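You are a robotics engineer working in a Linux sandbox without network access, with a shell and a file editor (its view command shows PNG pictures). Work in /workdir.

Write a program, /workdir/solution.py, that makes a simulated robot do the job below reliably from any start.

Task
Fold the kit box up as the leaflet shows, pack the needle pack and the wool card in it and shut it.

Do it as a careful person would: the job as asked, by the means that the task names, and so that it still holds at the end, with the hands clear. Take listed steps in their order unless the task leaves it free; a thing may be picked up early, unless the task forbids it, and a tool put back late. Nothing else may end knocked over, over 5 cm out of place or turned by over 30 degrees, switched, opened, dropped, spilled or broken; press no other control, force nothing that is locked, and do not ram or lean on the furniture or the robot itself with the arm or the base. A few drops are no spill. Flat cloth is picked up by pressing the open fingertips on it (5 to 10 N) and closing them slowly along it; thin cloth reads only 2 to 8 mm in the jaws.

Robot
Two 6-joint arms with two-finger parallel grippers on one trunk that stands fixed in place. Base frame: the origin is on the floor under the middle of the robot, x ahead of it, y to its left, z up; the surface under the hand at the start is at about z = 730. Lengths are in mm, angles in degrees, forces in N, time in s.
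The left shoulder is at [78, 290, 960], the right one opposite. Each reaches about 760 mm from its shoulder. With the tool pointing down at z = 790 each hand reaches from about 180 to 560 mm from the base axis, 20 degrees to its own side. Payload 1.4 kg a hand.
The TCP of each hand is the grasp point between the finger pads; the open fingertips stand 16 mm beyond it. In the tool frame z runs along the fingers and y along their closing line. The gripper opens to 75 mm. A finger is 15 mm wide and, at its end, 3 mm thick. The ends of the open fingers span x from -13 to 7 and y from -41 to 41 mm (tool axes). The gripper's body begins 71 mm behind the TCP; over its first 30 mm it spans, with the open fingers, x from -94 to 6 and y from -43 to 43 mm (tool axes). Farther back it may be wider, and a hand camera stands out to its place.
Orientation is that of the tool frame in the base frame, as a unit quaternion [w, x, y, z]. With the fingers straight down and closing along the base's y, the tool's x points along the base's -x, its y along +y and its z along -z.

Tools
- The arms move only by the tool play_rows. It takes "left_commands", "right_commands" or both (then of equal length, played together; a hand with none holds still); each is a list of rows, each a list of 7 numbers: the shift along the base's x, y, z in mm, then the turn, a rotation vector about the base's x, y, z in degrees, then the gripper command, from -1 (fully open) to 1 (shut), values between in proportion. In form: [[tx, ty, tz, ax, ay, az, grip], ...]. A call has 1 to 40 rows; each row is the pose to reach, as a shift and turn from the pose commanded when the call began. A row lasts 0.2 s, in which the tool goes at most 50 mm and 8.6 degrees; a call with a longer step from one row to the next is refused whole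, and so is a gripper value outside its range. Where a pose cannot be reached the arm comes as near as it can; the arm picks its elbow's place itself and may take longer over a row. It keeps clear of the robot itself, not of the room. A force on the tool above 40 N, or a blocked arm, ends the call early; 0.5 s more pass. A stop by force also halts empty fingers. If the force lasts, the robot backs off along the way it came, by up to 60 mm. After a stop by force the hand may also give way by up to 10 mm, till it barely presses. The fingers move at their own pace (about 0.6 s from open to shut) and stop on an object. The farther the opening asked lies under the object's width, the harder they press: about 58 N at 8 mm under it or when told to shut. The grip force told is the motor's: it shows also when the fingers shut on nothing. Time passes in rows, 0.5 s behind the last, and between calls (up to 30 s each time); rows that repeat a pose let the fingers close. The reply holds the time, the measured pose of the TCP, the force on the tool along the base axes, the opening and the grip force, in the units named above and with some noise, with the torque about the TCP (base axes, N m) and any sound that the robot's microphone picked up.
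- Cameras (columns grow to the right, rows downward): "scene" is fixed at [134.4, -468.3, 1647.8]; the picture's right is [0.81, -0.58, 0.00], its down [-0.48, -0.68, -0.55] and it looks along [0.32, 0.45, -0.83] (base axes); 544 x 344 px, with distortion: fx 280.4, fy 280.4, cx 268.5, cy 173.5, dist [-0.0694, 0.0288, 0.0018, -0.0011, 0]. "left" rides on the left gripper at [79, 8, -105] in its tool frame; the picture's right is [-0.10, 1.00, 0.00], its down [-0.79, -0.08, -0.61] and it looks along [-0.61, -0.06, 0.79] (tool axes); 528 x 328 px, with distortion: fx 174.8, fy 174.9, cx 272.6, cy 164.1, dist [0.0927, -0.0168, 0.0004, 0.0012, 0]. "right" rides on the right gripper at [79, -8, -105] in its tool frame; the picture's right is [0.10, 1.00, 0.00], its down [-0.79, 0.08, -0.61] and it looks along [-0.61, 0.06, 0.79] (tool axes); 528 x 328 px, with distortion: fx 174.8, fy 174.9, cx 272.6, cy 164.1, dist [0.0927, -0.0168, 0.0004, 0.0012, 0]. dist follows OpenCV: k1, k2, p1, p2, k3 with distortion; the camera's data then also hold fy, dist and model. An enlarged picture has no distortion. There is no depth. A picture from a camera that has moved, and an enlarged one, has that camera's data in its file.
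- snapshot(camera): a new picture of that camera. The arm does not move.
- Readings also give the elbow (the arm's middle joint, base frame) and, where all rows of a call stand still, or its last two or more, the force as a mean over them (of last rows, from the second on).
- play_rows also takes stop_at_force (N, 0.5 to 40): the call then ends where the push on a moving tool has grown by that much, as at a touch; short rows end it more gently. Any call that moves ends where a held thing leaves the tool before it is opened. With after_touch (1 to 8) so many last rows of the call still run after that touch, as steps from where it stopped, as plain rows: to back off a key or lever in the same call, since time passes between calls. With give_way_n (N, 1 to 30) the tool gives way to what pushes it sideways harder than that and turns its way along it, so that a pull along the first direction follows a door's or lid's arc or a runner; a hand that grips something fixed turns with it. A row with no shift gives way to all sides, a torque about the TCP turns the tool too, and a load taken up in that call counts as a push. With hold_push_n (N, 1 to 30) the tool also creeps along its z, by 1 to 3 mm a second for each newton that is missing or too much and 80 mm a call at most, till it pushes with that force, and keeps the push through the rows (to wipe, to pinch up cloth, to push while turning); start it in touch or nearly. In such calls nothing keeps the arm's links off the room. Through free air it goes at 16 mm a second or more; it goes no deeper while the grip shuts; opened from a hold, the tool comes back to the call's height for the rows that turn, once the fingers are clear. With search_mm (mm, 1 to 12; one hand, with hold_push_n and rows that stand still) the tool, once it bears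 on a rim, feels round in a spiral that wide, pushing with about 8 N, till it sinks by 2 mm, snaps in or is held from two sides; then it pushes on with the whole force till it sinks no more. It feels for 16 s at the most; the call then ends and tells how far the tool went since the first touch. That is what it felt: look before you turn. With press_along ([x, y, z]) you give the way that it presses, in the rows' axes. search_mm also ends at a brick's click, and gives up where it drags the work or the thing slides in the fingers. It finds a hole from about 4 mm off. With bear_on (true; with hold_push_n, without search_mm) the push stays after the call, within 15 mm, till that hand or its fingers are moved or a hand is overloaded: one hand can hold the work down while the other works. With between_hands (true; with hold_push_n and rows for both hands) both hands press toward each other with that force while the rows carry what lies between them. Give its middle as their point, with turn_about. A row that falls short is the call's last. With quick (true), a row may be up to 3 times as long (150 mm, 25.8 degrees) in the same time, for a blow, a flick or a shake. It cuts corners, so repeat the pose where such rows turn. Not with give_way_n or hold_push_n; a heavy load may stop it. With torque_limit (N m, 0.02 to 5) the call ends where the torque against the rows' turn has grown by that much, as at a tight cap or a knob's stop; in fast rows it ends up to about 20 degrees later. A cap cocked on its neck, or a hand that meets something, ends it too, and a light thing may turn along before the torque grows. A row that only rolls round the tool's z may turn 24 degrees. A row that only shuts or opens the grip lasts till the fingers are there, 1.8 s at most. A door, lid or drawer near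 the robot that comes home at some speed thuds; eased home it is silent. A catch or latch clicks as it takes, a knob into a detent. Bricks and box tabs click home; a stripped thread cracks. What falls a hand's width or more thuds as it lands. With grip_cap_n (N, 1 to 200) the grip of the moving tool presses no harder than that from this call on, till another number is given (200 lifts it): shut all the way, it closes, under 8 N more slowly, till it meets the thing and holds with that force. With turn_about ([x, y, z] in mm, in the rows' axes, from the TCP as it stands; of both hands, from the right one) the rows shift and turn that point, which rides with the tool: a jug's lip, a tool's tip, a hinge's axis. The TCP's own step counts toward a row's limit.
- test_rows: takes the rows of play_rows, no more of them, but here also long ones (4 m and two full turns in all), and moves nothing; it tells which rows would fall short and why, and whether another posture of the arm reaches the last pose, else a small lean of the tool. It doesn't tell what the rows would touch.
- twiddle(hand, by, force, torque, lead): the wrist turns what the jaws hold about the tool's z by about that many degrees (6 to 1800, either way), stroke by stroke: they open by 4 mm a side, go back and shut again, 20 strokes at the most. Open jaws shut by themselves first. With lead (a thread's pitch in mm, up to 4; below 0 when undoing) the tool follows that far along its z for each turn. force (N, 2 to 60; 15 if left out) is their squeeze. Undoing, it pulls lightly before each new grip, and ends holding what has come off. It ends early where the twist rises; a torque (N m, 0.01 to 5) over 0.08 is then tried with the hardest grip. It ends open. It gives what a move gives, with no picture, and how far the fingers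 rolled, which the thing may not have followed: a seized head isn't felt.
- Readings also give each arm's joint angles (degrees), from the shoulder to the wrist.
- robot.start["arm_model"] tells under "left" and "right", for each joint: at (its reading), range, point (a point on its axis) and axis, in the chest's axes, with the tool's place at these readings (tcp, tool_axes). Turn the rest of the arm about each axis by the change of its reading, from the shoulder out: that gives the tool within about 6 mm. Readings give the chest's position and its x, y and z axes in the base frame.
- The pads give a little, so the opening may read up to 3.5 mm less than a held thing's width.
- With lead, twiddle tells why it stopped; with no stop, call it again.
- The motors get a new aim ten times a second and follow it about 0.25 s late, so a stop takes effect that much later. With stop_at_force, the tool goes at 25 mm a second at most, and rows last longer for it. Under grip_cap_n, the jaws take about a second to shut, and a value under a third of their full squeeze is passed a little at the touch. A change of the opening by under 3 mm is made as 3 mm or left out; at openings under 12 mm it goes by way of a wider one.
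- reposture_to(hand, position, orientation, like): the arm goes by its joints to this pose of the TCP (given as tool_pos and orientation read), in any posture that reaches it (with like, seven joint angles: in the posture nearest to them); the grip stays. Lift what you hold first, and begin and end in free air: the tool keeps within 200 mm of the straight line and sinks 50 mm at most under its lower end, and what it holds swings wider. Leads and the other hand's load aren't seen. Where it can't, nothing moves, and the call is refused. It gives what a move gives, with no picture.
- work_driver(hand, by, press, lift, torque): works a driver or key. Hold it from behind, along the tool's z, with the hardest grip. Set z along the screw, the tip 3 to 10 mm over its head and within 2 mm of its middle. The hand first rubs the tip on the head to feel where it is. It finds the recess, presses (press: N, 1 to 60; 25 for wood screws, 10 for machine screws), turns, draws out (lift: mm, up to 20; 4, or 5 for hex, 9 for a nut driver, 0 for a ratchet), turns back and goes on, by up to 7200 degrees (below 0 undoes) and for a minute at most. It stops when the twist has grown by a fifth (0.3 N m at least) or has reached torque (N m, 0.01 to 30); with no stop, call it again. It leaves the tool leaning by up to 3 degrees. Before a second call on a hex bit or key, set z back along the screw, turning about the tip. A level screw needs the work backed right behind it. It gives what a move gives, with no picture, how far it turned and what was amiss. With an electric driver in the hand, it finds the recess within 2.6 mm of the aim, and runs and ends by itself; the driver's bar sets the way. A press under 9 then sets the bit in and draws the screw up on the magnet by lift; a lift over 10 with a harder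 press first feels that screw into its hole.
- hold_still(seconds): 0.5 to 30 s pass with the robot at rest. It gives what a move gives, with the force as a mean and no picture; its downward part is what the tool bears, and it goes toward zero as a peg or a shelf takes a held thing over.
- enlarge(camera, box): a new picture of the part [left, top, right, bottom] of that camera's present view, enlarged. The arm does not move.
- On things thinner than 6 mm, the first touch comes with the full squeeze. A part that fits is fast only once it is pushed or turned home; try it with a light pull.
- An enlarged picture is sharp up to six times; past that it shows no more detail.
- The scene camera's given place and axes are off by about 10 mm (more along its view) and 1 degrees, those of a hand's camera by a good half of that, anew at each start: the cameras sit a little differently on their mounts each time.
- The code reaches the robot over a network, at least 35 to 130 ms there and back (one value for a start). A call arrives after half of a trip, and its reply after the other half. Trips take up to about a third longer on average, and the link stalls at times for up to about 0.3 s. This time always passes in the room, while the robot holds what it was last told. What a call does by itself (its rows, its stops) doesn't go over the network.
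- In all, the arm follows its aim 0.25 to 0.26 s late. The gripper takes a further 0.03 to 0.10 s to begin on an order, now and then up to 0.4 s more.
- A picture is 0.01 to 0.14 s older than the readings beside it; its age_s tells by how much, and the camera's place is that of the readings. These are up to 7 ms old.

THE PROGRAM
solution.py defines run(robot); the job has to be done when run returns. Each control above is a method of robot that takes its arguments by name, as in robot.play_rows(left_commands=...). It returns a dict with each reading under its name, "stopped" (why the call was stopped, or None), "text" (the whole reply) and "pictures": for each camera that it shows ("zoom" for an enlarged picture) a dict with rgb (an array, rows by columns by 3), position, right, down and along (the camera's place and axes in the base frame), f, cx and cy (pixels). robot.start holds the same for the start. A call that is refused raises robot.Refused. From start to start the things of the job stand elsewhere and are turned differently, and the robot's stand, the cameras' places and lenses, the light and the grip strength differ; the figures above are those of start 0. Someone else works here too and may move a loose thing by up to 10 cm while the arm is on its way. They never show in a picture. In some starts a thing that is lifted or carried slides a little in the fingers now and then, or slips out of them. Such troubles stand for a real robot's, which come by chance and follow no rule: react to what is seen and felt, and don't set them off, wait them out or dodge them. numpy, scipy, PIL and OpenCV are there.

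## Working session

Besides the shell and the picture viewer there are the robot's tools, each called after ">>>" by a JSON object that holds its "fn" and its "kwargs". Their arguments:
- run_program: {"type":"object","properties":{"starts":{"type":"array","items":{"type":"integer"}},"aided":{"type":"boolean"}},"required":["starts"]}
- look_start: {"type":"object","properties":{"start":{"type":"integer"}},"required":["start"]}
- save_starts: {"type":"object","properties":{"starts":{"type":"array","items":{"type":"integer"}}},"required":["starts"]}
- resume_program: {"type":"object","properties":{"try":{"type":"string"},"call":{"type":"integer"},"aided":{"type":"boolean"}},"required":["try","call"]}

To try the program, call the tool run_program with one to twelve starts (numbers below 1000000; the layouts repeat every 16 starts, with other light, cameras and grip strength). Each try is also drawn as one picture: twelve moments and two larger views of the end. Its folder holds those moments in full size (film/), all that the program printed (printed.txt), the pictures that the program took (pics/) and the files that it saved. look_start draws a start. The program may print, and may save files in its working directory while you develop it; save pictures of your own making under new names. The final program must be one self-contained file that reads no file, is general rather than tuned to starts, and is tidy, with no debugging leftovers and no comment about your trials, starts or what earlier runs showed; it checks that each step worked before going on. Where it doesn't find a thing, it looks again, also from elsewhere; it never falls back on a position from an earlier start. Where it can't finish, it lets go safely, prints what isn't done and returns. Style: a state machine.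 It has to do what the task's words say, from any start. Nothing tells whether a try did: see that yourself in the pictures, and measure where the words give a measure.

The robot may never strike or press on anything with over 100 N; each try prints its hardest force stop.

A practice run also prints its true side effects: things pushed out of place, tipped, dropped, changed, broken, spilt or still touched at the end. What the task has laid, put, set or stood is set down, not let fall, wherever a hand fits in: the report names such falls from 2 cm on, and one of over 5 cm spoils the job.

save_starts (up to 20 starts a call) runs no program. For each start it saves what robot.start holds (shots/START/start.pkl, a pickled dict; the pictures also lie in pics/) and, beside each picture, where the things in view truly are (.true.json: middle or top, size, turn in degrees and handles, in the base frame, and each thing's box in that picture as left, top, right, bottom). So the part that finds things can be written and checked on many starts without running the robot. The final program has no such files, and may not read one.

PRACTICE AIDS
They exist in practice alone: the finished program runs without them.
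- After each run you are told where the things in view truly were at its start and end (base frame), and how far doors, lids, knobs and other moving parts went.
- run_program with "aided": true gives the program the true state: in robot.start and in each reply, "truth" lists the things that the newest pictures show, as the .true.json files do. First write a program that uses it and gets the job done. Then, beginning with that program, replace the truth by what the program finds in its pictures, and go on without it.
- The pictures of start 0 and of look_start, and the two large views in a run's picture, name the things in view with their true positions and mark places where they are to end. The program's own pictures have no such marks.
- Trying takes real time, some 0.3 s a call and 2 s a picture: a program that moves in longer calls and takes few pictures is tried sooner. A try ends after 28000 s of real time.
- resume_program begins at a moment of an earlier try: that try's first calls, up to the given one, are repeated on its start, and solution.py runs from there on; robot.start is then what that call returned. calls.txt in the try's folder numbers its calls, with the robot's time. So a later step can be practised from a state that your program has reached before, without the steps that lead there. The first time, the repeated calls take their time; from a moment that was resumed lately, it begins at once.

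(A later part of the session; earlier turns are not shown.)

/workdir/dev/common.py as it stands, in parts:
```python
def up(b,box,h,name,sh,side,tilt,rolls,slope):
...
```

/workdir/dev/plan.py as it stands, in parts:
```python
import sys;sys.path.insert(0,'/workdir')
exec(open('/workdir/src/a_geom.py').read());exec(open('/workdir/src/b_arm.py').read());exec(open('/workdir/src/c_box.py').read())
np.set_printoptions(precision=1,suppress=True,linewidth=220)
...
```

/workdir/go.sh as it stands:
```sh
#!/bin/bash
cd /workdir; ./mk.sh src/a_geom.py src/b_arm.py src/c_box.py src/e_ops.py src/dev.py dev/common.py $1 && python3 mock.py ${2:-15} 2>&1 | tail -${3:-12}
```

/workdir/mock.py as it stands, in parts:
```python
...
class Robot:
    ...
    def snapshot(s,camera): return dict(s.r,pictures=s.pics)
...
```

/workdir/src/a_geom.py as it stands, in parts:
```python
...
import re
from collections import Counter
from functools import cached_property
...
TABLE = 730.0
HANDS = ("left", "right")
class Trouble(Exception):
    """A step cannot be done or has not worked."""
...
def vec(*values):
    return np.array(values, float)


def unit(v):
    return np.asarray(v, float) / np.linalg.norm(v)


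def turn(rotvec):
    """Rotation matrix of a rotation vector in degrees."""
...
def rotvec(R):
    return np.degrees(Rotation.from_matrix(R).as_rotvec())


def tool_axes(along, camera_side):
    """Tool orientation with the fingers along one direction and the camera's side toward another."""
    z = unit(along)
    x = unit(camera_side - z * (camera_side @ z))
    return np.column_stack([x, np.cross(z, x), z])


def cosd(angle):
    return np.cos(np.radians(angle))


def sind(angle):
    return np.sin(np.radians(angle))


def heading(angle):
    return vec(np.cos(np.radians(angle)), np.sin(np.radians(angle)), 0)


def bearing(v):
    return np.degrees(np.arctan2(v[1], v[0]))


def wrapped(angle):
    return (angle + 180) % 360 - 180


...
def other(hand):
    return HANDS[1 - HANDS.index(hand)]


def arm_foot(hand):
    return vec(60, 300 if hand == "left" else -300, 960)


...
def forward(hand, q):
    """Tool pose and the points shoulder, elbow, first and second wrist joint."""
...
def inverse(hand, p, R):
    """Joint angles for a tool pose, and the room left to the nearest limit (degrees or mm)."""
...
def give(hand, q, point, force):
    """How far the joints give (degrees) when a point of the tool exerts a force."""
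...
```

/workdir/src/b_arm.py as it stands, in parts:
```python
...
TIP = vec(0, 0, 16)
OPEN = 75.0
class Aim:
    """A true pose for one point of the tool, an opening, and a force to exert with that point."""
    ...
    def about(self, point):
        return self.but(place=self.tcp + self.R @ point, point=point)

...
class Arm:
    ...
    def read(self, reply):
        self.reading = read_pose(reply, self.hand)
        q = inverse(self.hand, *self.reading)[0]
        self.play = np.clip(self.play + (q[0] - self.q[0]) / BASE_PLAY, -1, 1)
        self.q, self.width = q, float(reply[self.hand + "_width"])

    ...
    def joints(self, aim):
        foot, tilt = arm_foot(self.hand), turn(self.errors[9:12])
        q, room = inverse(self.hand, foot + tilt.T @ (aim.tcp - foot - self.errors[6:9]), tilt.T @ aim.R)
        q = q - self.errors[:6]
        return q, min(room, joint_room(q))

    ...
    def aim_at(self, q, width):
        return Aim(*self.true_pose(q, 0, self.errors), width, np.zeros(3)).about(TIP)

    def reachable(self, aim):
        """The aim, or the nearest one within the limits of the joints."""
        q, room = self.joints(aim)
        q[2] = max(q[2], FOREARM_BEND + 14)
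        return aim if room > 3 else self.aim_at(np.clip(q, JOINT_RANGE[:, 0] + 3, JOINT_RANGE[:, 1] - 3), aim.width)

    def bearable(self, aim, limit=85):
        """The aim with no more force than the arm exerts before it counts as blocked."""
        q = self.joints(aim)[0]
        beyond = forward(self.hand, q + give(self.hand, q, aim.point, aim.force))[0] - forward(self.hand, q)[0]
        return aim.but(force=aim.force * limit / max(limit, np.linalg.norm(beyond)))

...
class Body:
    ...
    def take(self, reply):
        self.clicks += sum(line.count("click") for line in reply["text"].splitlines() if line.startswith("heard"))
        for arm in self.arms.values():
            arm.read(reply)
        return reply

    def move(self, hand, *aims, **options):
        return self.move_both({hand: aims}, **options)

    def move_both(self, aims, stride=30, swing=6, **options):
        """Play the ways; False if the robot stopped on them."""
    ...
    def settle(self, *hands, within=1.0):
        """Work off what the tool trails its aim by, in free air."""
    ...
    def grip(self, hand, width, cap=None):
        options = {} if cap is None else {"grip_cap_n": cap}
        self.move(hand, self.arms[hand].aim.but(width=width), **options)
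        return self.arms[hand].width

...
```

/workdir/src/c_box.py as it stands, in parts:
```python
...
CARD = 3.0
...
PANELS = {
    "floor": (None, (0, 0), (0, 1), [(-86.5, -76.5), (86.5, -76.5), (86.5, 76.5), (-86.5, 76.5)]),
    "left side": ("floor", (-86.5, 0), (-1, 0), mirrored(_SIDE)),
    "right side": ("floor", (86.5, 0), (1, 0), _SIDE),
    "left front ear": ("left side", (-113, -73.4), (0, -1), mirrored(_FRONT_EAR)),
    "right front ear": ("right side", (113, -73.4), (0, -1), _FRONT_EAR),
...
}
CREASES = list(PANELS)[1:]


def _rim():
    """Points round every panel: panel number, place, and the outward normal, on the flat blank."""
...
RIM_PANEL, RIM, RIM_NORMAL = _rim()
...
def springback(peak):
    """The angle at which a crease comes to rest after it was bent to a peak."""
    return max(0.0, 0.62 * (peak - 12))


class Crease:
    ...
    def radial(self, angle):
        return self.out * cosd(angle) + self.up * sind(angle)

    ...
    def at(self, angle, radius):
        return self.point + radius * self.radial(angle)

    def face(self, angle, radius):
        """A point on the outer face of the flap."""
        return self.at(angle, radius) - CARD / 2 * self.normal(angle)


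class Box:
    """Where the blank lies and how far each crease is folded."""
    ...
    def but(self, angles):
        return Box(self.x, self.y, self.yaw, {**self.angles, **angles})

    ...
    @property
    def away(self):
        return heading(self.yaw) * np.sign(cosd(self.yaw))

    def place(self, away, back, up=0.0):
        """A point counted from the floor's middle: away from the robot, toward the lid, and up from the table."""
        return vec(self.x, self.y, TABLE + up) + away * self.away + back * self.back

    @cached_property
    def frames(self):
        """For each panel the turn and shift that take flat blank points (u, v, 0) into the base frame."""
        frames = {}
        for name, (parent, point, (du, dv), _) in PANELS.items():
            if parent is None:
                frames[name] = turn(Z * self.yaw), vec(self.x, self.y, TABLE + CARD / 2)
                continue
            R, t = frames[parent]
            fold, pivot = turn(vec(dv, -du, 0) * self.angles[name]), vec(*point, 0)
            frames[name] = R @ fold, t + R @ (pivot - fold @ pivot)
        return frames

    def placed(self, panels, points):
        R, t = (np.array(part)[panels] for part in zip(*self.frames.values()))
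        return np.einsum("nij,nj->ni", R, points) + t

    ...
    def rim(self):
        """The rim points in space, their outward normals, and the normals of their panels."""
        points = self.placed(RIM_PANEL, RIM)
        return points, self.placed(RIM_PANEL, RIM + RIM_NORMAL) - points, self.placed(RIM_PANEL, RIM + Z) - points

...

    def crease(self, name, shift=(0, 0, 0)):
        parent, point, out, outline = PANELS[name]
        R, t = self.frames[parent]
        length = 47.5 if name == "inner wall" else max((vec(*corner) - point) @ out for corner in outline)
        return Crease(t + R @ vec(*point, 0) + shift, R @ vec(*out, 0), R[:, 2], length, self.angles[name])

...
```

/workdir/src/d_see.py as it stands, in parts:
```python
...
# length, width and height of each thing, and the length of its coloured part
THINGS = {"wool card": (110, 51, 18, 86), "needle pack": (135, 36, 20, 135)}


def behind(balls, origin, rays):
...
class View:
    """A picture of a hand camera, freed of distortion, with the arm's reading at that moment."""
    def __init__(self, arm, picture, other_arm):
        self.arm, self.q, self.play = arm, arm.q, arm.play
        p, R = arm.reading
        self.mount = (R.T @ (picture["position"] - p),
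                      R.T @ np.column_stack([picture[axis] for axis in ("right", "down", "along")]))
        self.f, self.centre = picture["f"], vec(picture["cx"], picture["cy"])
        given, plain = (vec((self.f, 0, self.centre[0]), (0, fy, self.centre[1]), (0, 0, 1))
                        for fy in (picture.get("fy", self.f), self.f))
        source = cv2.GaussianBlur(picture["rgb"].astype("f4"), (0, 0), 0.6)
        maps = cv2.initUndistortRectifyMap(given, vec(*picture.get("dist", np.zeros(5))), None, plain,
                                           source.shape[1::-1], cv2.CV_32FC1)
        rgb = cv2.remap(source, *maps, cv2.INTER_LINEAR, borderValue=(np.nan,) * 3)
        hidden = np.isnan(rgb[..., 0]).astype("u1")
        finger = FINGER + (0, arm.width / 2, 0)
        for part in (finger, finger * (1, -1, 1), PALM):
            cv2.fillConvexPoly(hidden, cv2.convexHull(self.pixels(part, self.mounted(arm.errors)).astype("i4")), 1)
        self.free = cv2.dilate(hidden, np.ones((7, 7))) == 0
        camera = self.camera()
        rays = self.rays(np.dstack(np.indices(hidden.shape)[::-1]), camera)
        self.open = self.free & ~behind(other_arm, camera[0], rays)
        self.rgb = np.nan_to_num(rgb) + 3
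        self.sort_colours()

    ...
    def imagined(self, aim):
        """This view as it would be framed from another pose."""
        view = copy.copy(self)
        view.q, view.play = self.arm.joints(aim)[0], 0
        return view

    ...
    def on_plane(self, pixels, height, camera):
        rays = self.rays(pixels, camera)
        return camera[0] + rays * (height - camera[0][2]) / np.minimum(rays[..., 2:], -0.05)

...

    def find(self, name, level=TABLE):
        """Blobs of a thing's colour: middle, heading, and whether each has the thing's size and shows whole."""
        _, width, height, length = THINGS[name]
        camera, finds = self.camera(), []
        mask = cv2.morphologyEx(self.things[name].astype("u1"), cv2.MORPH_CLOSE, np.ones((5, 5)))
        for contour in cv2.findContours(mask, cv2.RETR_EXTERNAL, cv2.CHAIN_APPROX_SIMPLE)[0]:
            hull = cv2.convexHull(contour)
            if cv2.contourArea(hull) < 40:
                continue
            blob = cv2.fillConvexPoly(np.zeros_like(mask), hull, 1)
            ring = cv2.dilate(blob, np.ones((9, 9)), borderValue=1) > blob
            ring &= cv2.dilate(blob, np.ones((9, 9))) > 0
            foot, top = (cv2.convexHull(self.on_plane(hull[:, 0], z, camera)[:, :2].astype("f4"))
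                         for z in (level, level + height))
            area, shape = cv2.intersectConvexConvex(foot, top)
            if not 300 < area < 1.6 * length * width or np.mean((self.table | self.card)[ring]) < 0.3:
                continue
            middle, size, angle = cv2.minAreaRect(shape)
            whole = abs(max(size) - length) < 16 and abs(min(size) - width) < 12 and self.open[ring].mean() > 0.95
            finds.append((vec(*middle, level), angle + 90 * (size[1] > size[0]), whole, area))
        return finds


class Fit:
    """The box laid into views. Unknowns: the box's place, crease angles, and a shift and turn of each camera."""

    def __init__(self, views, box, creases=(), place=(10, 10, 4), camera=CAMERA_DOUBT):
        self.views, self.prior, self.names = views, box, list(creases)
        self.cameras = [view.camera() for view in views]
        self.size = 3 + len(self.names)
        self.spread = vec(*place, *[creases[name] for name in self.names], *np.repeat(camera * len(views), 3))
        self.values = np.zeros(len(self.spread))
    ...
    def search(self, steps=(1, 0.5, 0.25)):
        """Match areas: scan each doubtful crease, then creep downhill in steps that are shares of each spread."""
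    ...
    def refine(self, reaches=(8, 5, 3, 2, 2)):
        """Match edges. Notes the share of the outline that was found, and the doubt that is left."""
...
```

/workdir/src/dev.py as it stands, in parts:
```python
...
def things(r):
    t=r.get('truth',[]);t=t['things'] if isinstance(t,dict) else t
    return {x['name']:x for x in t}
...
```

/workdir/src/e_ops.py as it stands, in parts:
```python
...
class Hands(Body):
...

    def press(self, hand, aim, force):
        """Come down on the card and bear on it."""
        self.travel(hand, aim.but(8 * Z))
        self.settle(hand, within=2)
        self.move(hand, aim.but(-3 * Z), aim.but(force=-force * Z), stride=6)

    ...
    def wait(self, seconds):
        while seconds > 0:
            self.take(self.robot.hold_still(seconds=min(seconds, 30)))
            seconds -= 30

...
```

```bash
cd /workdir && python3 - <<'E'
s=open('src/d_see.py').read()
a=s.index('    def find(self, name');b=s.index('class Fit:')
s=s[:a]+'''    def find(self, name, level=TABLE):
        """The patches of a thing's colour that lie on the table or on the card."""
        _, width, height, length = THINGS[name]
        camera, patches = self.camera(), []
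        mask = cv2.morphologyEx(self.things[name].astype("u1"), cv2.MORPH_CLOSE, np.ones((5, 5)))
        for contour in cv2.findContours(mask, cv2.RETR_EXTERNAL, cv2.CHAIN_APPROX_SIMPLE)[0]:
            hull = cv2.convexHull(contour)
            if cv2.contourArea(hull) < 40:
                continue
            blob = cv2.fillConvexPoly(np.zeros_like(mask), hull, 1)
            ring = cv2.dilate(blob, np.ones((9, 9))) > blob
            foot, top = (cv2.convexHull(self.on_plane(hull[:, 0], z, camera)[:, :2].astype("f4"))
                         for z in (level, level + height))
            area, shape = cv2.intersectConvexConvex(foot, top)
            if 300 < area < 1.6 * length * width and np.mean((self.table | self.card)[ring]) > 0.3:
                middle, size, angle = cv2.minAreaRect(shape)
                cut = self.open[ring].mean() < 0.97
                whole = not cut and abs(max(size) - length) < 16 and height - 6 < min(size) < width + 12
                patches.append(Patch(vec(*middle, level), angle + 90 * (size[1] > size[0]), area, cut, whole))
        return [patch for patch in patches if patch.place[0] < 800 and abs(patch.place[1]) < 750]


'''+s[b:]
s=s.replace('''"needle pack": (135, 36, 20, 135)}
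''','''"needle pack": (135, 36, 20, 135)}
Patch = namedtuple("Patch", "place heading area cut whole")
''')
s=s.replace('''        self.free = cv2.dilate(hidden, np.ones((7, 7))) == 0''','''        self.free = cv2.dilate(hidden, np.ones((7, 7)), borderValue=1) == 0''')
open('src/d_see.py','w').write(s)
s=open('src/a_geom.py').read()
s=s.replace('import Counter','import Counter, namedtuple')
s=s.replace('''def heading(angle):''','''def asind(value):
    return np.degrees(np.arcsin(np.clip(value, -1, 1)))


def heading(angle):''')
open('src/a_geom.py','w').write(s)
s=open('src/c_box.py').read()
s=s.replace('''    def place(self, away''','''    def pair(self, part):
        """The names of the two panels of a kind, the one farther from the robot first."""
        return [f"{side} {part}" for side in (("right", "left") if cosd(self.yaw) > 0 else ("left", "right"))]

    def toward(self, goal, share):
        return Box(self.x + (goal.x - self.x) * share, self.y + (goal.y - self.y) * share,
                   self.yaw + wrapped(goal.yaw - self.yaw) * share, self.angles)

    def place(self, away''')
s=s.replace('''    def crease(self, name''','''    @cached_property
    def standing(self):
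        """The points of the card that stand above the table."""
        return self.cloud[self.cloud[:, 2] > TABLE + 12]

    def middle(self, name):
        return self.rim[0][RIM_PANEL == list(PANELS).index(name)].mean(0)

    def crease(self, name''')
open('src/c_box.py','w').write(s)
E
cat > src/e_move.py <<'E'


# ---------------------------------------------------------------- getting about and looking

HAND_CAMERA = vec(79, 0, -105)
GAZE = vec(-sind(18), 0, cosd(18))   # the middle of what the fingers leave free of the picture


def fingertip(R, toward, width, tilt=0):
    """The tool point at the end of the pad of the finger that lies toward a direction; if tilted, its low corner."""
    return vec(6 * np.sign(tilt), np.sign(R[:, 1] @ toward) * width / 2, 16)


def leaning(camera_side, lean, toward=None):
    """The tool pointing down, with its wrist leant toward a direction (by default the camera's side)."""
    toward = camera_side if toward is None else toward
    return turn(np.cross(Z, toward) * lean) @ tool_axes(-Z, camera_side)


def bulk(hand, aim):
    """Balls (x, y, z, radius) that cover the hand and, with the last five, the wrist and the forearm."""
    half = aim.width / 2
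    tool = [(x, side * y, z, radius) for side in (1, -1) for x, y, z, radius in (
        (0, half + 2, 10, 7), (-10, half + 4, -12, 16), (-14, half + 10, -48, 22), (-50, half + 10, -48, 22),
        (-18, 25, -86, 30), (-70, 25, -86, 32))]
    tool = vec(*tool, (-44, 0, -125, 38), (*HAND_CAMERA, 25), (40, 0, -100, 12))
    tool[:, :3] = aim.tcp + tool[:, :3] @ aim.R.T
    _, elbow, wrist, centre = forward(hand, inverse(hand, aim.tcp, aim.R)[0])[2]
    return vec(*tool, (*centre, 70), (*wrist, 68), *[(*(wrist + (elbow - wrist) * t), 50) for t in (0.3, 0.6, 1)])


def gap(one, two):
    return np.min(cdist(one[:, :3], two[:, :3]) - one[:, 3:] - two[:, 3])


def clearance(hand, aim, points):
    balls = bulk(hand, aim)[:-5]
    return np.min(cdist(balls[:, :3], points) - balls[:, 3:], initial=100)


def best(options, what):
    """The choice with the highest score among (score, choice) pairs."""
    if not options:
        raise Trouble(f"no way was found to {what}")
    return max(options, key=lambda option: option[0])[1]


class Mover(Body):
    """Free moves round the box, and pictures that keep its model true."""

    def __init__(self, robot):
        super().__init__(robot)
        self.box = None
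        self.table_edge, self.far_limit = 0.0, np.inf
        self.framing = {}

    def balls(self, hand):
        return bulk(hand, self.arms[hand].aim)

    def above(self, hand, aim, margin=20):
        """The aim, lifted till the hand and its load pass over the box and over low things."""
        balls = bulk(hand, aim)[:-5]
        if self.carrying:
            balls = np.vstack([balls, [(*(aim.tcp + aim.R @ point), 18) for point in self.carrying]])
        lift = np.max(TABLE + (5 if self.carrying else 45) + balls[:, 3] - balls[:, 2])
        if self.box:
            cloud = self.box.cloud
            reach = (balls[:, 3:] + margin) ** 2 - cdist(balls[:, :2], cloud[:, :2], "sqeuclidean")
            lift = max(lift, np.max(np.where(reach > 0, cloud[:, 2] + np.sqrt(abs(reach)) - balls[:, 2:3], 0)))
        return aim.but(max(lift, 0) * Z)

    def route(self, hand, aim):
        """Up, across by the joints, and down to an aim."""
        arm = self.arms[hand]
        start, end = (arm.reachable(self.above(hand, a.about(TIP).but(force=(0, 0, 0))))
                      for a in (arm.aim.but(width=max(arm.aim.width, aim.width)), aim))
        q0, q1 = arm.joints(start)[0], arm.joints(end)[0]
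        count = int(max(abs(q1 - q0).max() / 7, np.linalg.norm(end.place - start.place) / 30)) + 2
        across = [arm.aim_at(q, start.width) for q in np.linspace(q0, q1, count)]
        heights = np.maximum([self.above(hand, a).place[2] for a in across], min(start.place[2], end.place[2]))
        heights = np.minimum(np.maximum.accumulate(heights), np.maximum.accumulate(heights[::-1])[::-1])
        heights = [heights[max(i - 1, 0):i + 2].max() for i in range(count)]
        way = [a.but((height - a.place[2]) * Z, width=aim.width) for a, height in zip(across, heights)]
        return [start.but(width=arm.aim.width), *map(arm.reachable, way), end, aim]

    def travel(self, hand, aim, yielding=False):
        """Go to an aim through free air. The other hand makes way first, unless it holds the box."""
        way = self.route(hand, aim)
        if not yielding and not self.arms[other(hand)].aim.force.any():
            if min(gap(bulk(hand, step), self.balls(other(hand))) for step in way) < 25:
                self.park(other(hand))
        self.arms[hand].trim[:] = 0
        if not self.move(hand, *way, aim, stride=40, swing=7.5):
            raise Trouble(f"the {hand} hand was stopped on its way")

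    def park(self, hand):
        place = arm_foot(hand) * (1, 1.6, 1) + 190 * X
        aim = Aim(place - 15 * Z, leaning(unit(arm_foot(hand) - place), 0), OPEN)
        if np.linalg.norm(self.arms[hand].place() - aim.place) > 30:
            self.travel(hand, aim, yielding=True)

    def approach(self, hand, aim, within=2.0):
        self.travel(hand, aim)
        self.settle(hand, within=within)

    def lift(self, hand, by=40):
        arm = self.arms[hand]
        eased = arm.aim.but(force=(0, 0, 0))
        self.move(hand, eased, arm.reachable(eased.but(by * Z)))

    def let_go(self, hand, width=30, by=45):
        """Open the jaws and draw them back along the fingers."""
        arm = self.arms[hand]
        self.move(hand, arm.aim.but(force=(0, 0, 0), width=width))
        self.move(hand, arm.reachable(arm.aim.but(-by * arm.aim.R[:, 2])))

    def picture(self, hand):
        reply = self.take(self.robot.snapshot(camera=hand))
        view = View(self.arms[hand], reply["pictures"][hand], self.balls(other(hand)))
        if self.arms[hand].width > OPEN - 3:
            self.framing[hand] = view
        return view

    def viewpoints(self, hand, target, distance):
        """The free poses from which a hand's camera faces a target."""
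        arm, home, aims = self.arms[hand], bearing(arm_foot(hand) - target), []
        holder = self.balls(other(hand)) if self.arms[other(hand)].aim.force.any() else None
        for side, lean, roll in product(range(-105, 106, 35), (-15, 5, 25, 42), (-28, 0, 28)):
            R = turn(heading(home + side) * roll) @ leaning(heading(home + side), lean)
            aim = Aim(target, R, OPEN, HAND_CAMERA + distance * GAZE).about(TIP)
            if arm.room([aim]) > 4:
                aim = self.above(hand, aim, 30)
                balls = bulk(hand, aim)
                if (arm.room([aim]) > 4 and np.max(balls[:-5, 0] + balls[:-5, 3]) < self.far_limit
                        and (holder is None or gap(balls, holder) > 35)):
                    aims.append(aim)
        return aims

    def foresee(self, hand, fit, aims):
        return fit.foresee([self.framing[hand].imagined(aim) for aim in aims], self.balls(other(hand)), self.table_edge)

    def look(self, hand, folded=(), touched=()):
        """Measure where the box lies, the creases that were just folded, and those that may have shifted a little."""
        arm, views = self.arms[hand], []
        creases = {**dict.fromkeys(touched, 4.0), **dict.fromkeys(folded, 25.0)}
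        wanted = vec(1, 1, 0.4, *[1.2 if name in folded else 4 for name in creases])
        fit = Fit(views, self.box, creases)
        for _ in range(5):
            box = fit.box
            target = 0.3 * box.place(0, 0) + 0.7 * np.mean([box.middle(name) for name in folded or ["floor"]], axis=0)
            aims = self.viewpoints(hand, target, 240) or self.viewpoints(hand, target, 360)
            options = [(-np.sum((doubt / wanted) ** 2) - 0.004 * abs(arm.joints(aim)[0] - arm.q).max(), aim)
                       for aim, (doubt, _) in zip(aims, self.foresee(hand, fit, aims))]
            self.travel(hand, best(options, "look at the box"))
            views.append(self.picture(hand))
            fit = Fit(views, self.box, creases).search().refine()
            if fit.share < 0.7:
                views = views[-1:]
                moved = Fit(views, self.box, place=(40, 40, 16)).search((1, 0.5, 0.25, 0.12)).box
                fit = Fit(views, moved, creases).search().refine()
            if fit.share >= 0.7 and fit.count > 40:
                self.box = fit.box.but({name: self.box.angles[name] for name in creases})
                if len(views) > bool(folded) and np.all(np.sqrt(np.diag(fit.covariance)) < 3 * wanted):
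                    self.box = fit.box
                    return
        raise Trouble("the box does not show as it should")
E
cat > src/f_fold.py <<'E'


# ---------------------------------------------------------------- handling the card

def astride(crease, roll, tilt, camera_side):
    """The tool with its jaws across a crease, leant out over the flap by roll and along the crease by tilt."""
    along = np.cross(Z, crease.out)
    return turn(along * roll) @ leaning(along * np.sign(along @ camera_side), tilt)


class Stroke:
    """One finger stands on the card inside a crease; the other takes the flap's edge and rolls it over.

    A low flap only comes up part of the way. A high one is then squeezed on to the peak angle.
    """

    def __init__(self, flap, side, tilt, roll, peak, widest):
        length, start = flap.length, max(flap.angle, 0)
        self.flap, self.side, self.tilt, self.low = flap, side, tilt, start < 18
        self.load, self.cap = (22, 12) if start < 27 else (25, 20)
        self.foot = min(length, (64 if self.low else 67) - length * cosd(max(0, start - 8)), 10 + start, widest)
        roll, bite = min(roll, asind((length - 9) / self.foot)), min(length * sind(start), 0.47 * length)
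        first = -3 if self.low else next(
            angle for angle in np.arange(0, 90, 0.5)
            if length * sind(start - angle) - self.foot * sind(angle) < bite + 0.1 or angle >= roll)
        squeeze, self.way = 14 if self.low else 9, []
        for angle in np.linspace(first, roll, int((roll - first) / 7) + 2):
            rise = min(length, bite + self.foot * sind(angle))
            span = np.sqrt(length ** 2 - rise ** 2) + self.foot * cosd(angle) + 1.5
            self.way.append(self.stand(angle, span).but(width=span - squeeze))
        self.opened = self.stand(first, min(OPEN, self.way[0].width + squeeze + 12))
        self.released = self.stand(roll, OPEN)
        self.peak, self.closing = roll + asind(rise / length), rise > length * sind(55)
        if self.closing:
            self.peak = min(peak, roll + 94 + asind((self.foot * cosd(roll) - 2.4) / length))
            last = (self.foot * sind(self.peak) + 1.5 + 3 * sind(roll) * cosd(self.peak)) / sind(self.peak - roll)
            self.way += [self.stand(roll, width) for width in np.linspace(self.way[-1].width, last, 4)[1:]]
        self.roll = roll

    def stand(self, roll, width):
        R, inward = astride(self.flap, -roll, self.tilt, self.side), -self.flap.out
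        return Aim(self.flap.point + self.foot * inward + (CARD / 2 + 3 * sind(max(roll, 0))) * Z, R, width,
                   fingertip(R, inward, width, self.tilt), -self.load * Z)


def along_flap(flap, side, slope, depth):
    """The shut fingers on a flap of this slope, so deep from its edge."""
    return Aim(flap.at(slope, flap.length - depth), astride(flap, 90 - slope, 0, side), 0)


def pull_way(box, shift, depth, slope):
    """Holding the inner wall, draw the front wall up against the ears."""
    way, start = [], box.angles["front wall"]
    for t in np.linspace(0, 1, 13)[1:]:
        angle = start + (90 - start) * t
        folded = box.but({"front wall": angle})
        inner, wall = folded.flap("inner wall", shift), folded.flap("front wall")
        R = astride(inner, (90 - slope) * (1 - t) - 10 * t, 0, -box.away)
        way.append(Aim(inner.point, R, 0, TIP + (inner.length - depth) * Z,
                       (0.5 + 4.3 * t) * wall.normal(angle) - 3.5 * (1 - t) * wall.radial(angle)))
    return way


def carry_way(box, shift):
    """With one open finger, bring the front wall upright and the inner wall over the ears."""
    rest, top, inner = (box.angles[name] for name in FRONT)
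    way = []
    for *angles, push in ((rest, top, inner, 0), (65, top + 3, inner + 2, 1), (78, top + 8, inner + 4, 2),
                          (88, top + 15, inner + 8, 2.5), (88, top + 25, inner + 15, 3), (88, 82, inner + 25, 3.5),
                          (88, 92, 50, 4)):
        flap = box.but(dict(zip(FRONT, angles))).flap("inner wall", shift)
        R = astride(flap, 40, 0, -box.away)
        way.append(Aim(flap.face(flap.angle, 28), R, 46, fingertip(R, box.back, 48), push * flap.normal(flap.angle)))
    return way


def lid_push(box, back_wall, lid, push=0.0, pull=0.0):
    """The shut fingertips on the outside of the lid, at these angles of the back wall and of the lid."""
    flap = box.but({"back wall": back_wall, "lid": lid}).flap("lid")
    R = astride(flap, max(114 - flap.angle, 15), 0, -box.away)
    return Aim(flap.face(flap.angle, 65), R, 0, fingertip(R, -flap.out, 5),
               push * flap.normal(flap.angle) + pull * flap.radial(flap.angle))


def cup(box, lean, depth=None, out=0.0, force=(0, 0, 0), width=13):
    """The jaws astride the top of the front wall, so that the inner finger is a ramp for the lid's flap."""
    R, depth = leaning(-box.away, lean, -box.back), depth or width * sind(lean)
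    return Aim(box.place(0, -78 - out, 54 - depth), R, width, fingertip(R, -box.back, width), force)


class Folder(Mover):
    """The handgrips that fold the box. Each leaves in the model the angles that it should have made."""

    def press(self, hand, aim, force):
        """Come down on the card and bear on it."""
        self.approach(hand, aim.but(8 * Z))
        self.move(hand, aim.but(-3 * Z), aim.but(force=-force * Z), stride=6)

    def hold(self, hand, places, work, force):
        """Hold the box down at one of these places, as far as may be from the other hand's work."""
        arm, busy, options = self.arms[hand], np.vstack([bulk(other(hand), aim) for aim in work]), []
        for place, side, lean in product(places, range(-90, 91, 30), (0, 15, 30)):
            R = leaning(heading(bearing(arm_foot(hand) - place) + side), lean)
            aim = Aim(place, R, 0, fingertip(R, X, 0, lean))
            room = arm.room([aim.but(force=-force * Z), aim.but(80 * Z)])
            if room > 3:
                walls = self.box.standing[self.box.standing[:, 2] > place[2] + 6]
                options.append((min(gap(bulk(hand, aim), busy), 60) + 0.3 * min(room, 30)
                                + 3 * min(clearance(hand, aim, walls), 8), aim))
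        aim = best(options, "hold the box down")
        self.travel(hand, self.above(hand, aim), yielding=True)
        self.approach(hand, aim.but(8 * Z), yielding=True)
        self.move(hand, aim.but(-3 * Z), aim.but(force=-force * Z), stride=6)

    def work(self, hand, *aims, stride=10, swing=6, **options):
        """Move one hand while the other, which holds the box down, takes up its push."""
        hold, path = self.arms[other(hand)].aim, self.arms[hand].path(aims, stride, swing)
        counter = [hold.but(force=(*-0.7 * aim.force[:2], hold.force[2])) for aim in path]
        return self.move_both({hand: path, other(hand): counter}, stride=50, swing=9, **options)

    def slide(self, goal, load=10):
        """Bear on the floor of the box with open fingers and slide it to another place. Gives the hand."""
        stages, options = [self.box.toward(goal, share) for share in np.linspace(0, 1, 4)], []
        for hand, spot, side, lean in product(HANDS, (-35, 0, 35), range(0, 360, 30), (0, 15, 30)):
            way = [Aim(box.place(0, spot, CARD), leaning(heading(box.yaw + side), lean), 70,
                       TIP + 6 * np.sign(lean) * X, -load * Z) for box in stages]
            room = self.arms[hand].room(way + [aim.but(70 * Z, force=(0, 0, 0)) for aim in way[::3]])
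            if room > 3:
                options.append((min(room, 25) + 3 * min(clearance(hand, way[0], self.box.standing), 8)
                                - 0.05 * abs(spot) - 0.1 * lean, (hand, way)))
        hand, way = best(options, "slide the box")
        arm = self.arms[hand]
        self.press(hand, way[0].but(force=(0, 0, 0)), load)
        self.move(hand, *way[1:], stride=15, swing=3)
        for _ in range(4):
            lag = (way[-1].place - arm.place(way[-1].point)) * (1, 1, 0)
            if np.linalg.norm(lag) < 5:
                break
            self.move(hand, arm.reachable(arm.aim.but(lag)).but(force=-load * Z), stride=15)
        arm.rest()
        self.lift(hand, 20)
        self.box = goal
        return hand

    def plan_stroke(self, name, hands, spots, peak, widest):
        """The hand and the stroke that fold a crease farthest within the arms' limits."""
        options = []
        for spot in spots:
            flap = self.box.flap(name, spot)
            along = np.cross(Z, flap.out)
            others = self.box.standing[np.linalg.norm(np.cross(self.box.standing - flap.point, along), axis=1) > 58]
            rolls = {min(roll, peak - 95) for roll in ((45, 39, 33, 28) if flap.angle >= 27 else (33, 28))}
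            for hand, facing, tilt, roll in product(hands, (1, -1), (0, 15, 28), rolls):
                arm, stroke = self.arms[hand], Stroke(flap, facing * along, tilt, roll, peak, widest)
                loaded = [stroke.opened, stroke.way[len(stroke.way) // 2], stroke.way[-1]]
                free = [aim.but(55 * Z, force=(0, 0, 0)) for aim in (stroke.opened, stroke.released)]
                if min(arm.joints(aim)[1] for aim in loaded + free) > 0:
                    loaded = [arm.bearable(aim) for aim in loaded]
                    room, load = arm.room(loaded + free), min(-aim.force[2] for aim in loaded)
                    free_way = min(clearance(hand, aim, others) for aim in (stroke.opened, stroke.released))
                    options.append((5 * min(room, 8) + 0.05 * min(room, 40) + stroke.roll - 0.2 * tilt + 1.5 * load
                                    + 2 * min(free_way, 5), (hand, stroke)))
        return best(options, f"fold the {name}")

    def stroke(self, name, hands, spots, peak, widest=np.inf):
        """Fold a level crease by one stroke. Gives the hand."""
        hand, stroke = self.plan_stroke(name, hands, spots, peak, widest)
        arm = self.arms[hand]
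        opened, *way, released = [arm.bearable(aim) for aim in (stroke.opened, *stroke.way, stroke.released)]
        if stroke.low:
            opened, way[0] = (aim.about(aim.point * (1, 0, 1)) for aim in (opened, way[0]))
        self.approach(hand, opened.but(6 * Z, force=(0, 0, 0)), within=1.2)
        self.move(hand, opened.but(-3 * Z, force=(0, 0, 0)), opened.but(force=opened.force / 3), stride=9)
        self.move(hand, opened)
        self.move(hand, way[0], grip_cap_n=stroke.cap)
        for first in range(1, len(way), 2):
            self.move(hand, *way[first:first + 2], swing=8)
        self.wait(3 if stroke.closing else 0.5)
        self.move(hand, released.but(force=0.55 * released.force))
        self.move(hand, released.but(force=-2 * Z))
        self.move(hand, released.but(8 * Z, force=(0, 0, 0)), released.but(55 * Z, force=(0, 0, 0)))
        self.box = self.box.but({name: max(self.box.angles[name], springback(stroke.peak))})
        return hand

    def ear_way(self, hand, name, peak):
        """The poses that take an ear from above and turn it in, with the camera on the side that suits the arm."""
        side, start = PANELS[name][0], self.box.angles[name]
        box = self.box.but({side: np.clip(self.box.angles[side], 80, 89)})
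        crease, axis = box.crease(name), box.crease(side).radial(box.angles[side])
        options = []
        for ahead, (facing, radius) in product(range(0, 61, 10), ((-1, 43), (1, 47))):
            way = [Aim(crease.at(angle, radius) + 6 * axis, tool_axes(-axis, facing * crease.radial(angle)), 0)
                   for angle in np.linspace(start + ahead, peak, 16)]
            aside = max(0, crease.length * sind(ahead) - 22)
            way.insert(0, way[0].but(-aside * crease.normal(start + ahead), width=min(40 + ahead, OPEN)))
            options.append((min(self.arms[hand].room(way), 4), way))
        return best(options, f"fold the {name}")

    def fold_ear(self, hand, name, peak):
        way = self.ear_way(hand, name, peak)
        self.approach(hand, way[0].but(-28 * way[0].R[:, 2]))
        self.move(hand, way[0], stride=14)
        self.move(hand, way[1].but(width=12))
        if self.grip(hand, 0, cap=30) > 1:
            self.move(hand, *way[1:], swing=8)
            self.wait(5)
            turned = [np.linalg.norm(rotvec(aim.R @ way[-1].R.T)) for aim in way]
            self.move(hand, *[aim for aim, angle in zip(way[:0:-1], turned[:0:-1]) if angle < 68], swing=8)
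            self.box = self.box.but({name: springback(peak)})
        self.let_go(hand, 20, 35)

    def pull_front(self, hand):
        """Take the lifted inner wall by its faces, and with it bend the front wall up."""
        box, arm, shift = self.box, self.arms[hand], -20 * self.box.away
        flap = box.flap("inner wall", shift)
        slope = min(flap.angle + 30, 90)
        edge, along = flap.face(flap.angle, flap.length), flap.radial(slope)
        overlap = min(max(20 - flap.length + (edge - flap.point) @ along, 15), (edge[2] - TABLE - 2) / sind(slope))
        half = overlap * np.tan(np.radians(slope - flap.angle)) / 2
        first = along_flap(flap, -box.away, slope, 0).but(place=edge - overlap * along + half * flap.normal(slope),
                                                          width=2 * half + 22)
        before = first.but((overlap + 8) * along)
        self.travel(hand, self.above(hand, before))
        self.hold(other(hand), [box.place(x, 45, CARD) for x in (-15, 0, 15)], pull_way(box, shift, 20, slope), 15)
        self.approach(hand, before)
        self.move(hand, first, stride=12)
        self.settle(hand, within=1.2)
        if self.grip(hand, 0, cap=20) > 1:
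            depth = overlap
            if arm.width < 5:
                depth = np.clip(flap.length - (arm.place()[2] - flap.point[2]) / sind(slope), overlap - 4, overlap + 12)
            self.move(hand, along_flap(flap, -box.away, slope, depth), stride=10, grip_cap_n=200)
            way = pull_way(box, shift, depth, slope)
            for part in (way[:4], way[4:8], way[8:]):
                self.move(hand, *part, stride=12)
            self.wait(4)
            self.move(hand, *[aim.but(force=aim.force * k) for aim, k in zip(way[10:5:-1], (0.7, 0.5, 0.3, 0.1, 0))])
            self.box = box.but({"front wall": 49, "inner wall": 26})
        self.let_go(hand, 36)
        self.lift(other(hand), 70)

    def bend_wall_top(self, hand):
        """Clamp the inner wall and the wall top together, and bend the crease below them."""
        box = self.box
        wall, slope = box.flap("front wall", -5 * box.away), box.angles["front wall"] + box.angles["wall top"]
        slope += 0.87 * box.angles["inner wall"]

        def clamp(angle, width=0, down=0):
            R = astride(wall, 90 - angle, 15, -box.away)
            return Aim(wall.at(wall.angle, wall.length), R, width, TIP - Z, -down * Z)

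        before = clamp(slope, 28).but(66 * wall.radial(slope))
        way = [clamp(angle, down=4) for angle in np.linspace(slope, wall.angle + 81, 4)[1:]]
        self.travel(hand, self.above(hand, before))
        self.hold(other(hand), [box.place(0, 170, CARD)], way, 15)
        self.approach(hand, before)
        self.move(hand, clamp(slope, 28), stride=15)
        self.settle(hand, within=1.2)
        if self.grip(hand, 0, cap=40) > 1:
            for aim in way:
                self.move(hand, aim)
            self.wait(2)
            self.move(hand, clamp(wall.angle + 51, down=1))
            self.box = box.but({"front wall": wall.angle - 7, "wall top": 41, "inner wall": 16})
        self.let_go(hand, 26, 65)
        self.lift(other(hand), 40)

    def lock_front(self, hand):
        """Carry the inner wall over the ears, and squeeze it against the front wall."""
        box, shift = self.box, -20 * self.box.away
        way, wall = carry_way(box, shift), box.flap("front wall", shift)

        def squeeze(height, width, lean=0, push=0.0, down=0.0):
            R = astride(wall, lean, 0, -box.away)
            return Aim(wall.face(90, height - CARD / 2), R, width, fingertip(R, -box.back, width),
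                       push * box.back - down * Z)

        before = way[0].but(-15 * box.back)
        self.travel(hand, self.above(hand, before))
        self.hold(other(hand), [box.place(x, 50, CARD) for x in (-15, 0, 15)], [*way, squeeze(12, 20)], 16)
        self.approach(hand, before)
        for aim in way:
            self.work(hand, aim)
        for step in ((32, 50, 28, 4.5), (30, 47, 15, 4.5), (24, 43, 4, 4), (17, 37, 0, 3), (12, 29, 0, 2)):
            self.work(hand, squeeze(*step, 1.5), grip_cap_n=25)
        self.work(hand, squeeze(11, 20, push=2))
        self.work(hand, squeeze(11, 10, push=1).but(width=0), grip_cap_n=200)
        self.work(hand, squeeze(9, 10, push=1, down=3).but(width=0), grip_cap_n=5)
        self.wait(1)
        self.work(hand, squeeze(11, 10).but(width=30), grip_cap_n=200)
        self.box = box.but(LOCKED)
        self.let_go(hand, 30, 65)
        self.lift(other(hand), 70)

    def press_wall_top(self, hand, across):
        self.press(hand, Aim(self.box.place(across, -73, 55), leaning(-self.box.away, 0), 0), 12)
        self.wait(1)
        self.lift(hand)

    def lift_lid(self, hand):
        """Raise the lid by its near wing, so that the back wall's crease begins to give."""
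        box, name, way = self.box, self.box.pair("lid wing")[1], []
        start, lid = box.angles["back wall"], box.angles["lid"]
        for angle in np.linspace(start, 44, 8):
            raised = box.but({"back wall": angle, "lid": lid + min((angle - start) / 2, 8), name: 90})
            flap = raised.flap("lid")
            along, normal = flap.radial(flap.angle), flap.normal(flap.angle)
            way.append(Aim(raised.crease(name).point + 10 * along + 22 * normal,
                           tool_axes(-normal * cosd(22) - along * sind(22), along), 0))
        before = way[0].but(-32 * way[0].R[:, 2], width=26)
        self.travel(hand, self.above(hand, before))
        self.hold(other(hand), [box.place(x, -10, CARD) for x in (-15, 0, 15)], way, 12)
        self.approach(hand, before)
        self.move(hand, way[0].but(width=26))
        if self.grip(hand, 0, cap=30) > 1:
            self.move(hand, *way)
            self.wait(2)
            self.move(hand, *way[6:2:-1])
            self.box = box.but({"back wall": 12})
        self.let_go(hand, 22, 45)
        self.lift(other(hand), 70)

    def sweep_lid(self, hand):
        """With the back of the shut fingers under the lid's end, bend the back wall upright."""
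        box, way = self.box, []
        start, lid = box.angles["back wall"], box.angles["lid"]
        R = astride(box.flap("lid"), 48, 0, -box.away)
        for angle in np.linspace(start, 91, 8):
            flap = box.but({"back wall": angle, "lid": lid + min(9, (angle - start) / 3)}).flap("lid", -15 * box.away)
            force = (min((angle - start) / 20, 1.3) * flap.normal(flap.angle)
                     - np.clip((55 - flap.angle) / 10, 0, 2) * flap.radial(flap.angle))
            way.append(Aim(flap.face(flap.angle, 143) - 20 * flap.radial(max(62, flap.angle)), R, 0,
                           fingertip(R, -box.back, 6), force))
        before = way[0].but(25 * box.back, force=(0, 0, 0))
        self.travel(hand, self.above(hand, before))
        self.hold(other(hand), [box.place(x, -10, CARD) for x in (-15, 0, 15)], way, 12)
        self.approach(hand, before)
        self.work(hand, *way, stride=25)
        self.wait(4)
        self.work(hand, *[aim.but(force=0.3 * aim.force) for aim in way[:1:-1]], stride=25)
        self.move(hand, self.arms[hand].aim.but(40 * box.back, force=(0, 0, 0)))
        self.box = box.but({"back wall": 42})
        self.lift(other(hand), 70)

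    def shut_lid(self, hand):
        """Push the lid over while the other hand holds the front wall and leads the flap in behind it."""
        box, guide = self.box, other(hand)
        rest, lid = box.angles["back wall"] + 4, box.angles["lid"]
        first = lid_push(box, rest, lid)

        def step(aim, lean, down):
            counter = 1.2 * box.back - down * Z - 0.8 * aim.force * (1, 1, 0)
            self.move_both({hand: [aim], guide: [cup(box, lean, force=counter)]}, stride=12)

        self.travel(hand, first.but(30 * box.back - 70 * first.R[:, 2]))
        self.move(hand, first.but(30 * box.back))
        self.travel(guide, cup(box, 42, 5.7, 12))
        self.settle(guide, hand, within=1.2)
        self.move(guide, cup(box, 42, 5.7, -2.5), stride=8, grip_cap_n=200)
        self.move(guide, cup(box, 42, 10, -2))
        self.move(guide, cup(box, 42, force=1.2 * box.back - 10 * Z))
        self.move(hand, first)
        for wall, angle, push, pull, lean, down in (
                (62, 3, 0.7, 0, 42, 10), (88, 12, 1.9, 0, 42, 10), (90, 25, 2, 0.6, 42, 10), (90, 38, 2, 1.1, 42, 10),
                (90, 50, 2.2, 1.2, 42, 7), (90, 62, 2.6, 1.2, 42, 7), (90, 63, 3.5, 1, 32, 5), (90, 66, 7, 1, 20, 4),
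                (90, 72, 13, 0, 20, 3), (90, 78, 13, -1, 23, 2), (90, 82, 11, -1, 28, 2), (90, 84, 6, -1, 47, 0)):
            step(lid_push(box, max(wall, rest), max(angle, lid), push, pull), lean, down)
        ramp = self.arms[guide].aim
        self.move(guide, ramp.but(-35 * ramp.R[:, 2], force=(0, 0, 0)))
        self.move(hand, lid_push(box, 90, 89, 6))
        self.wait(2)
        self.box = box.but({"back wall": 89, "lid": 92, "lid flap": 86})
        self.lift(hand, 50)
E
python3 - <<'E'
s=open('/workdir/src/f_fold.py').read()
s=s.replace('''    def press(self, hand, aim, force):
        """Come down on the card and bear on it."""
        self.approach(hand, aim.but(8 * Z))
''','''    def press(self, hand, aim, force, yielding=False):
        """Come down on the card and bear on it."""
        self.travel(hand, aim.but(8 * Z), yielding)
        self.settle(hand, within=2)
''')
s=s.replace('''        aim = best(options, "hold the box down")
        self.travel(hand, self.above(hand, aim), yielding=True)
        self.approach(hand, aim.but(8 * Z), yielding=True)
        self.move(hand, aim.but(-3 * Z), aim.but(force=-force * Z), stride=6)
''','''        self.press(hand, best(options, "hold the box down"), force, yielding=True)
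''')
open('/workdir/src/f_fold.py','w').write(s)
s=open('/workdir/src/c_box.py').read()
s=s.replace('''CREASES = list(PANELS)[1:]
''','''CREASES = list(PANELS)[1:]
FRONT = ["front wall", "wall top", "inner wall"]
LOCKED = dict(zip(FRONT, (90, 85, 95)))
''')
open('/workdir/src/c_box.py','w').write(s)
E
rm src/e_ops.py
```

```text
(no output)
```

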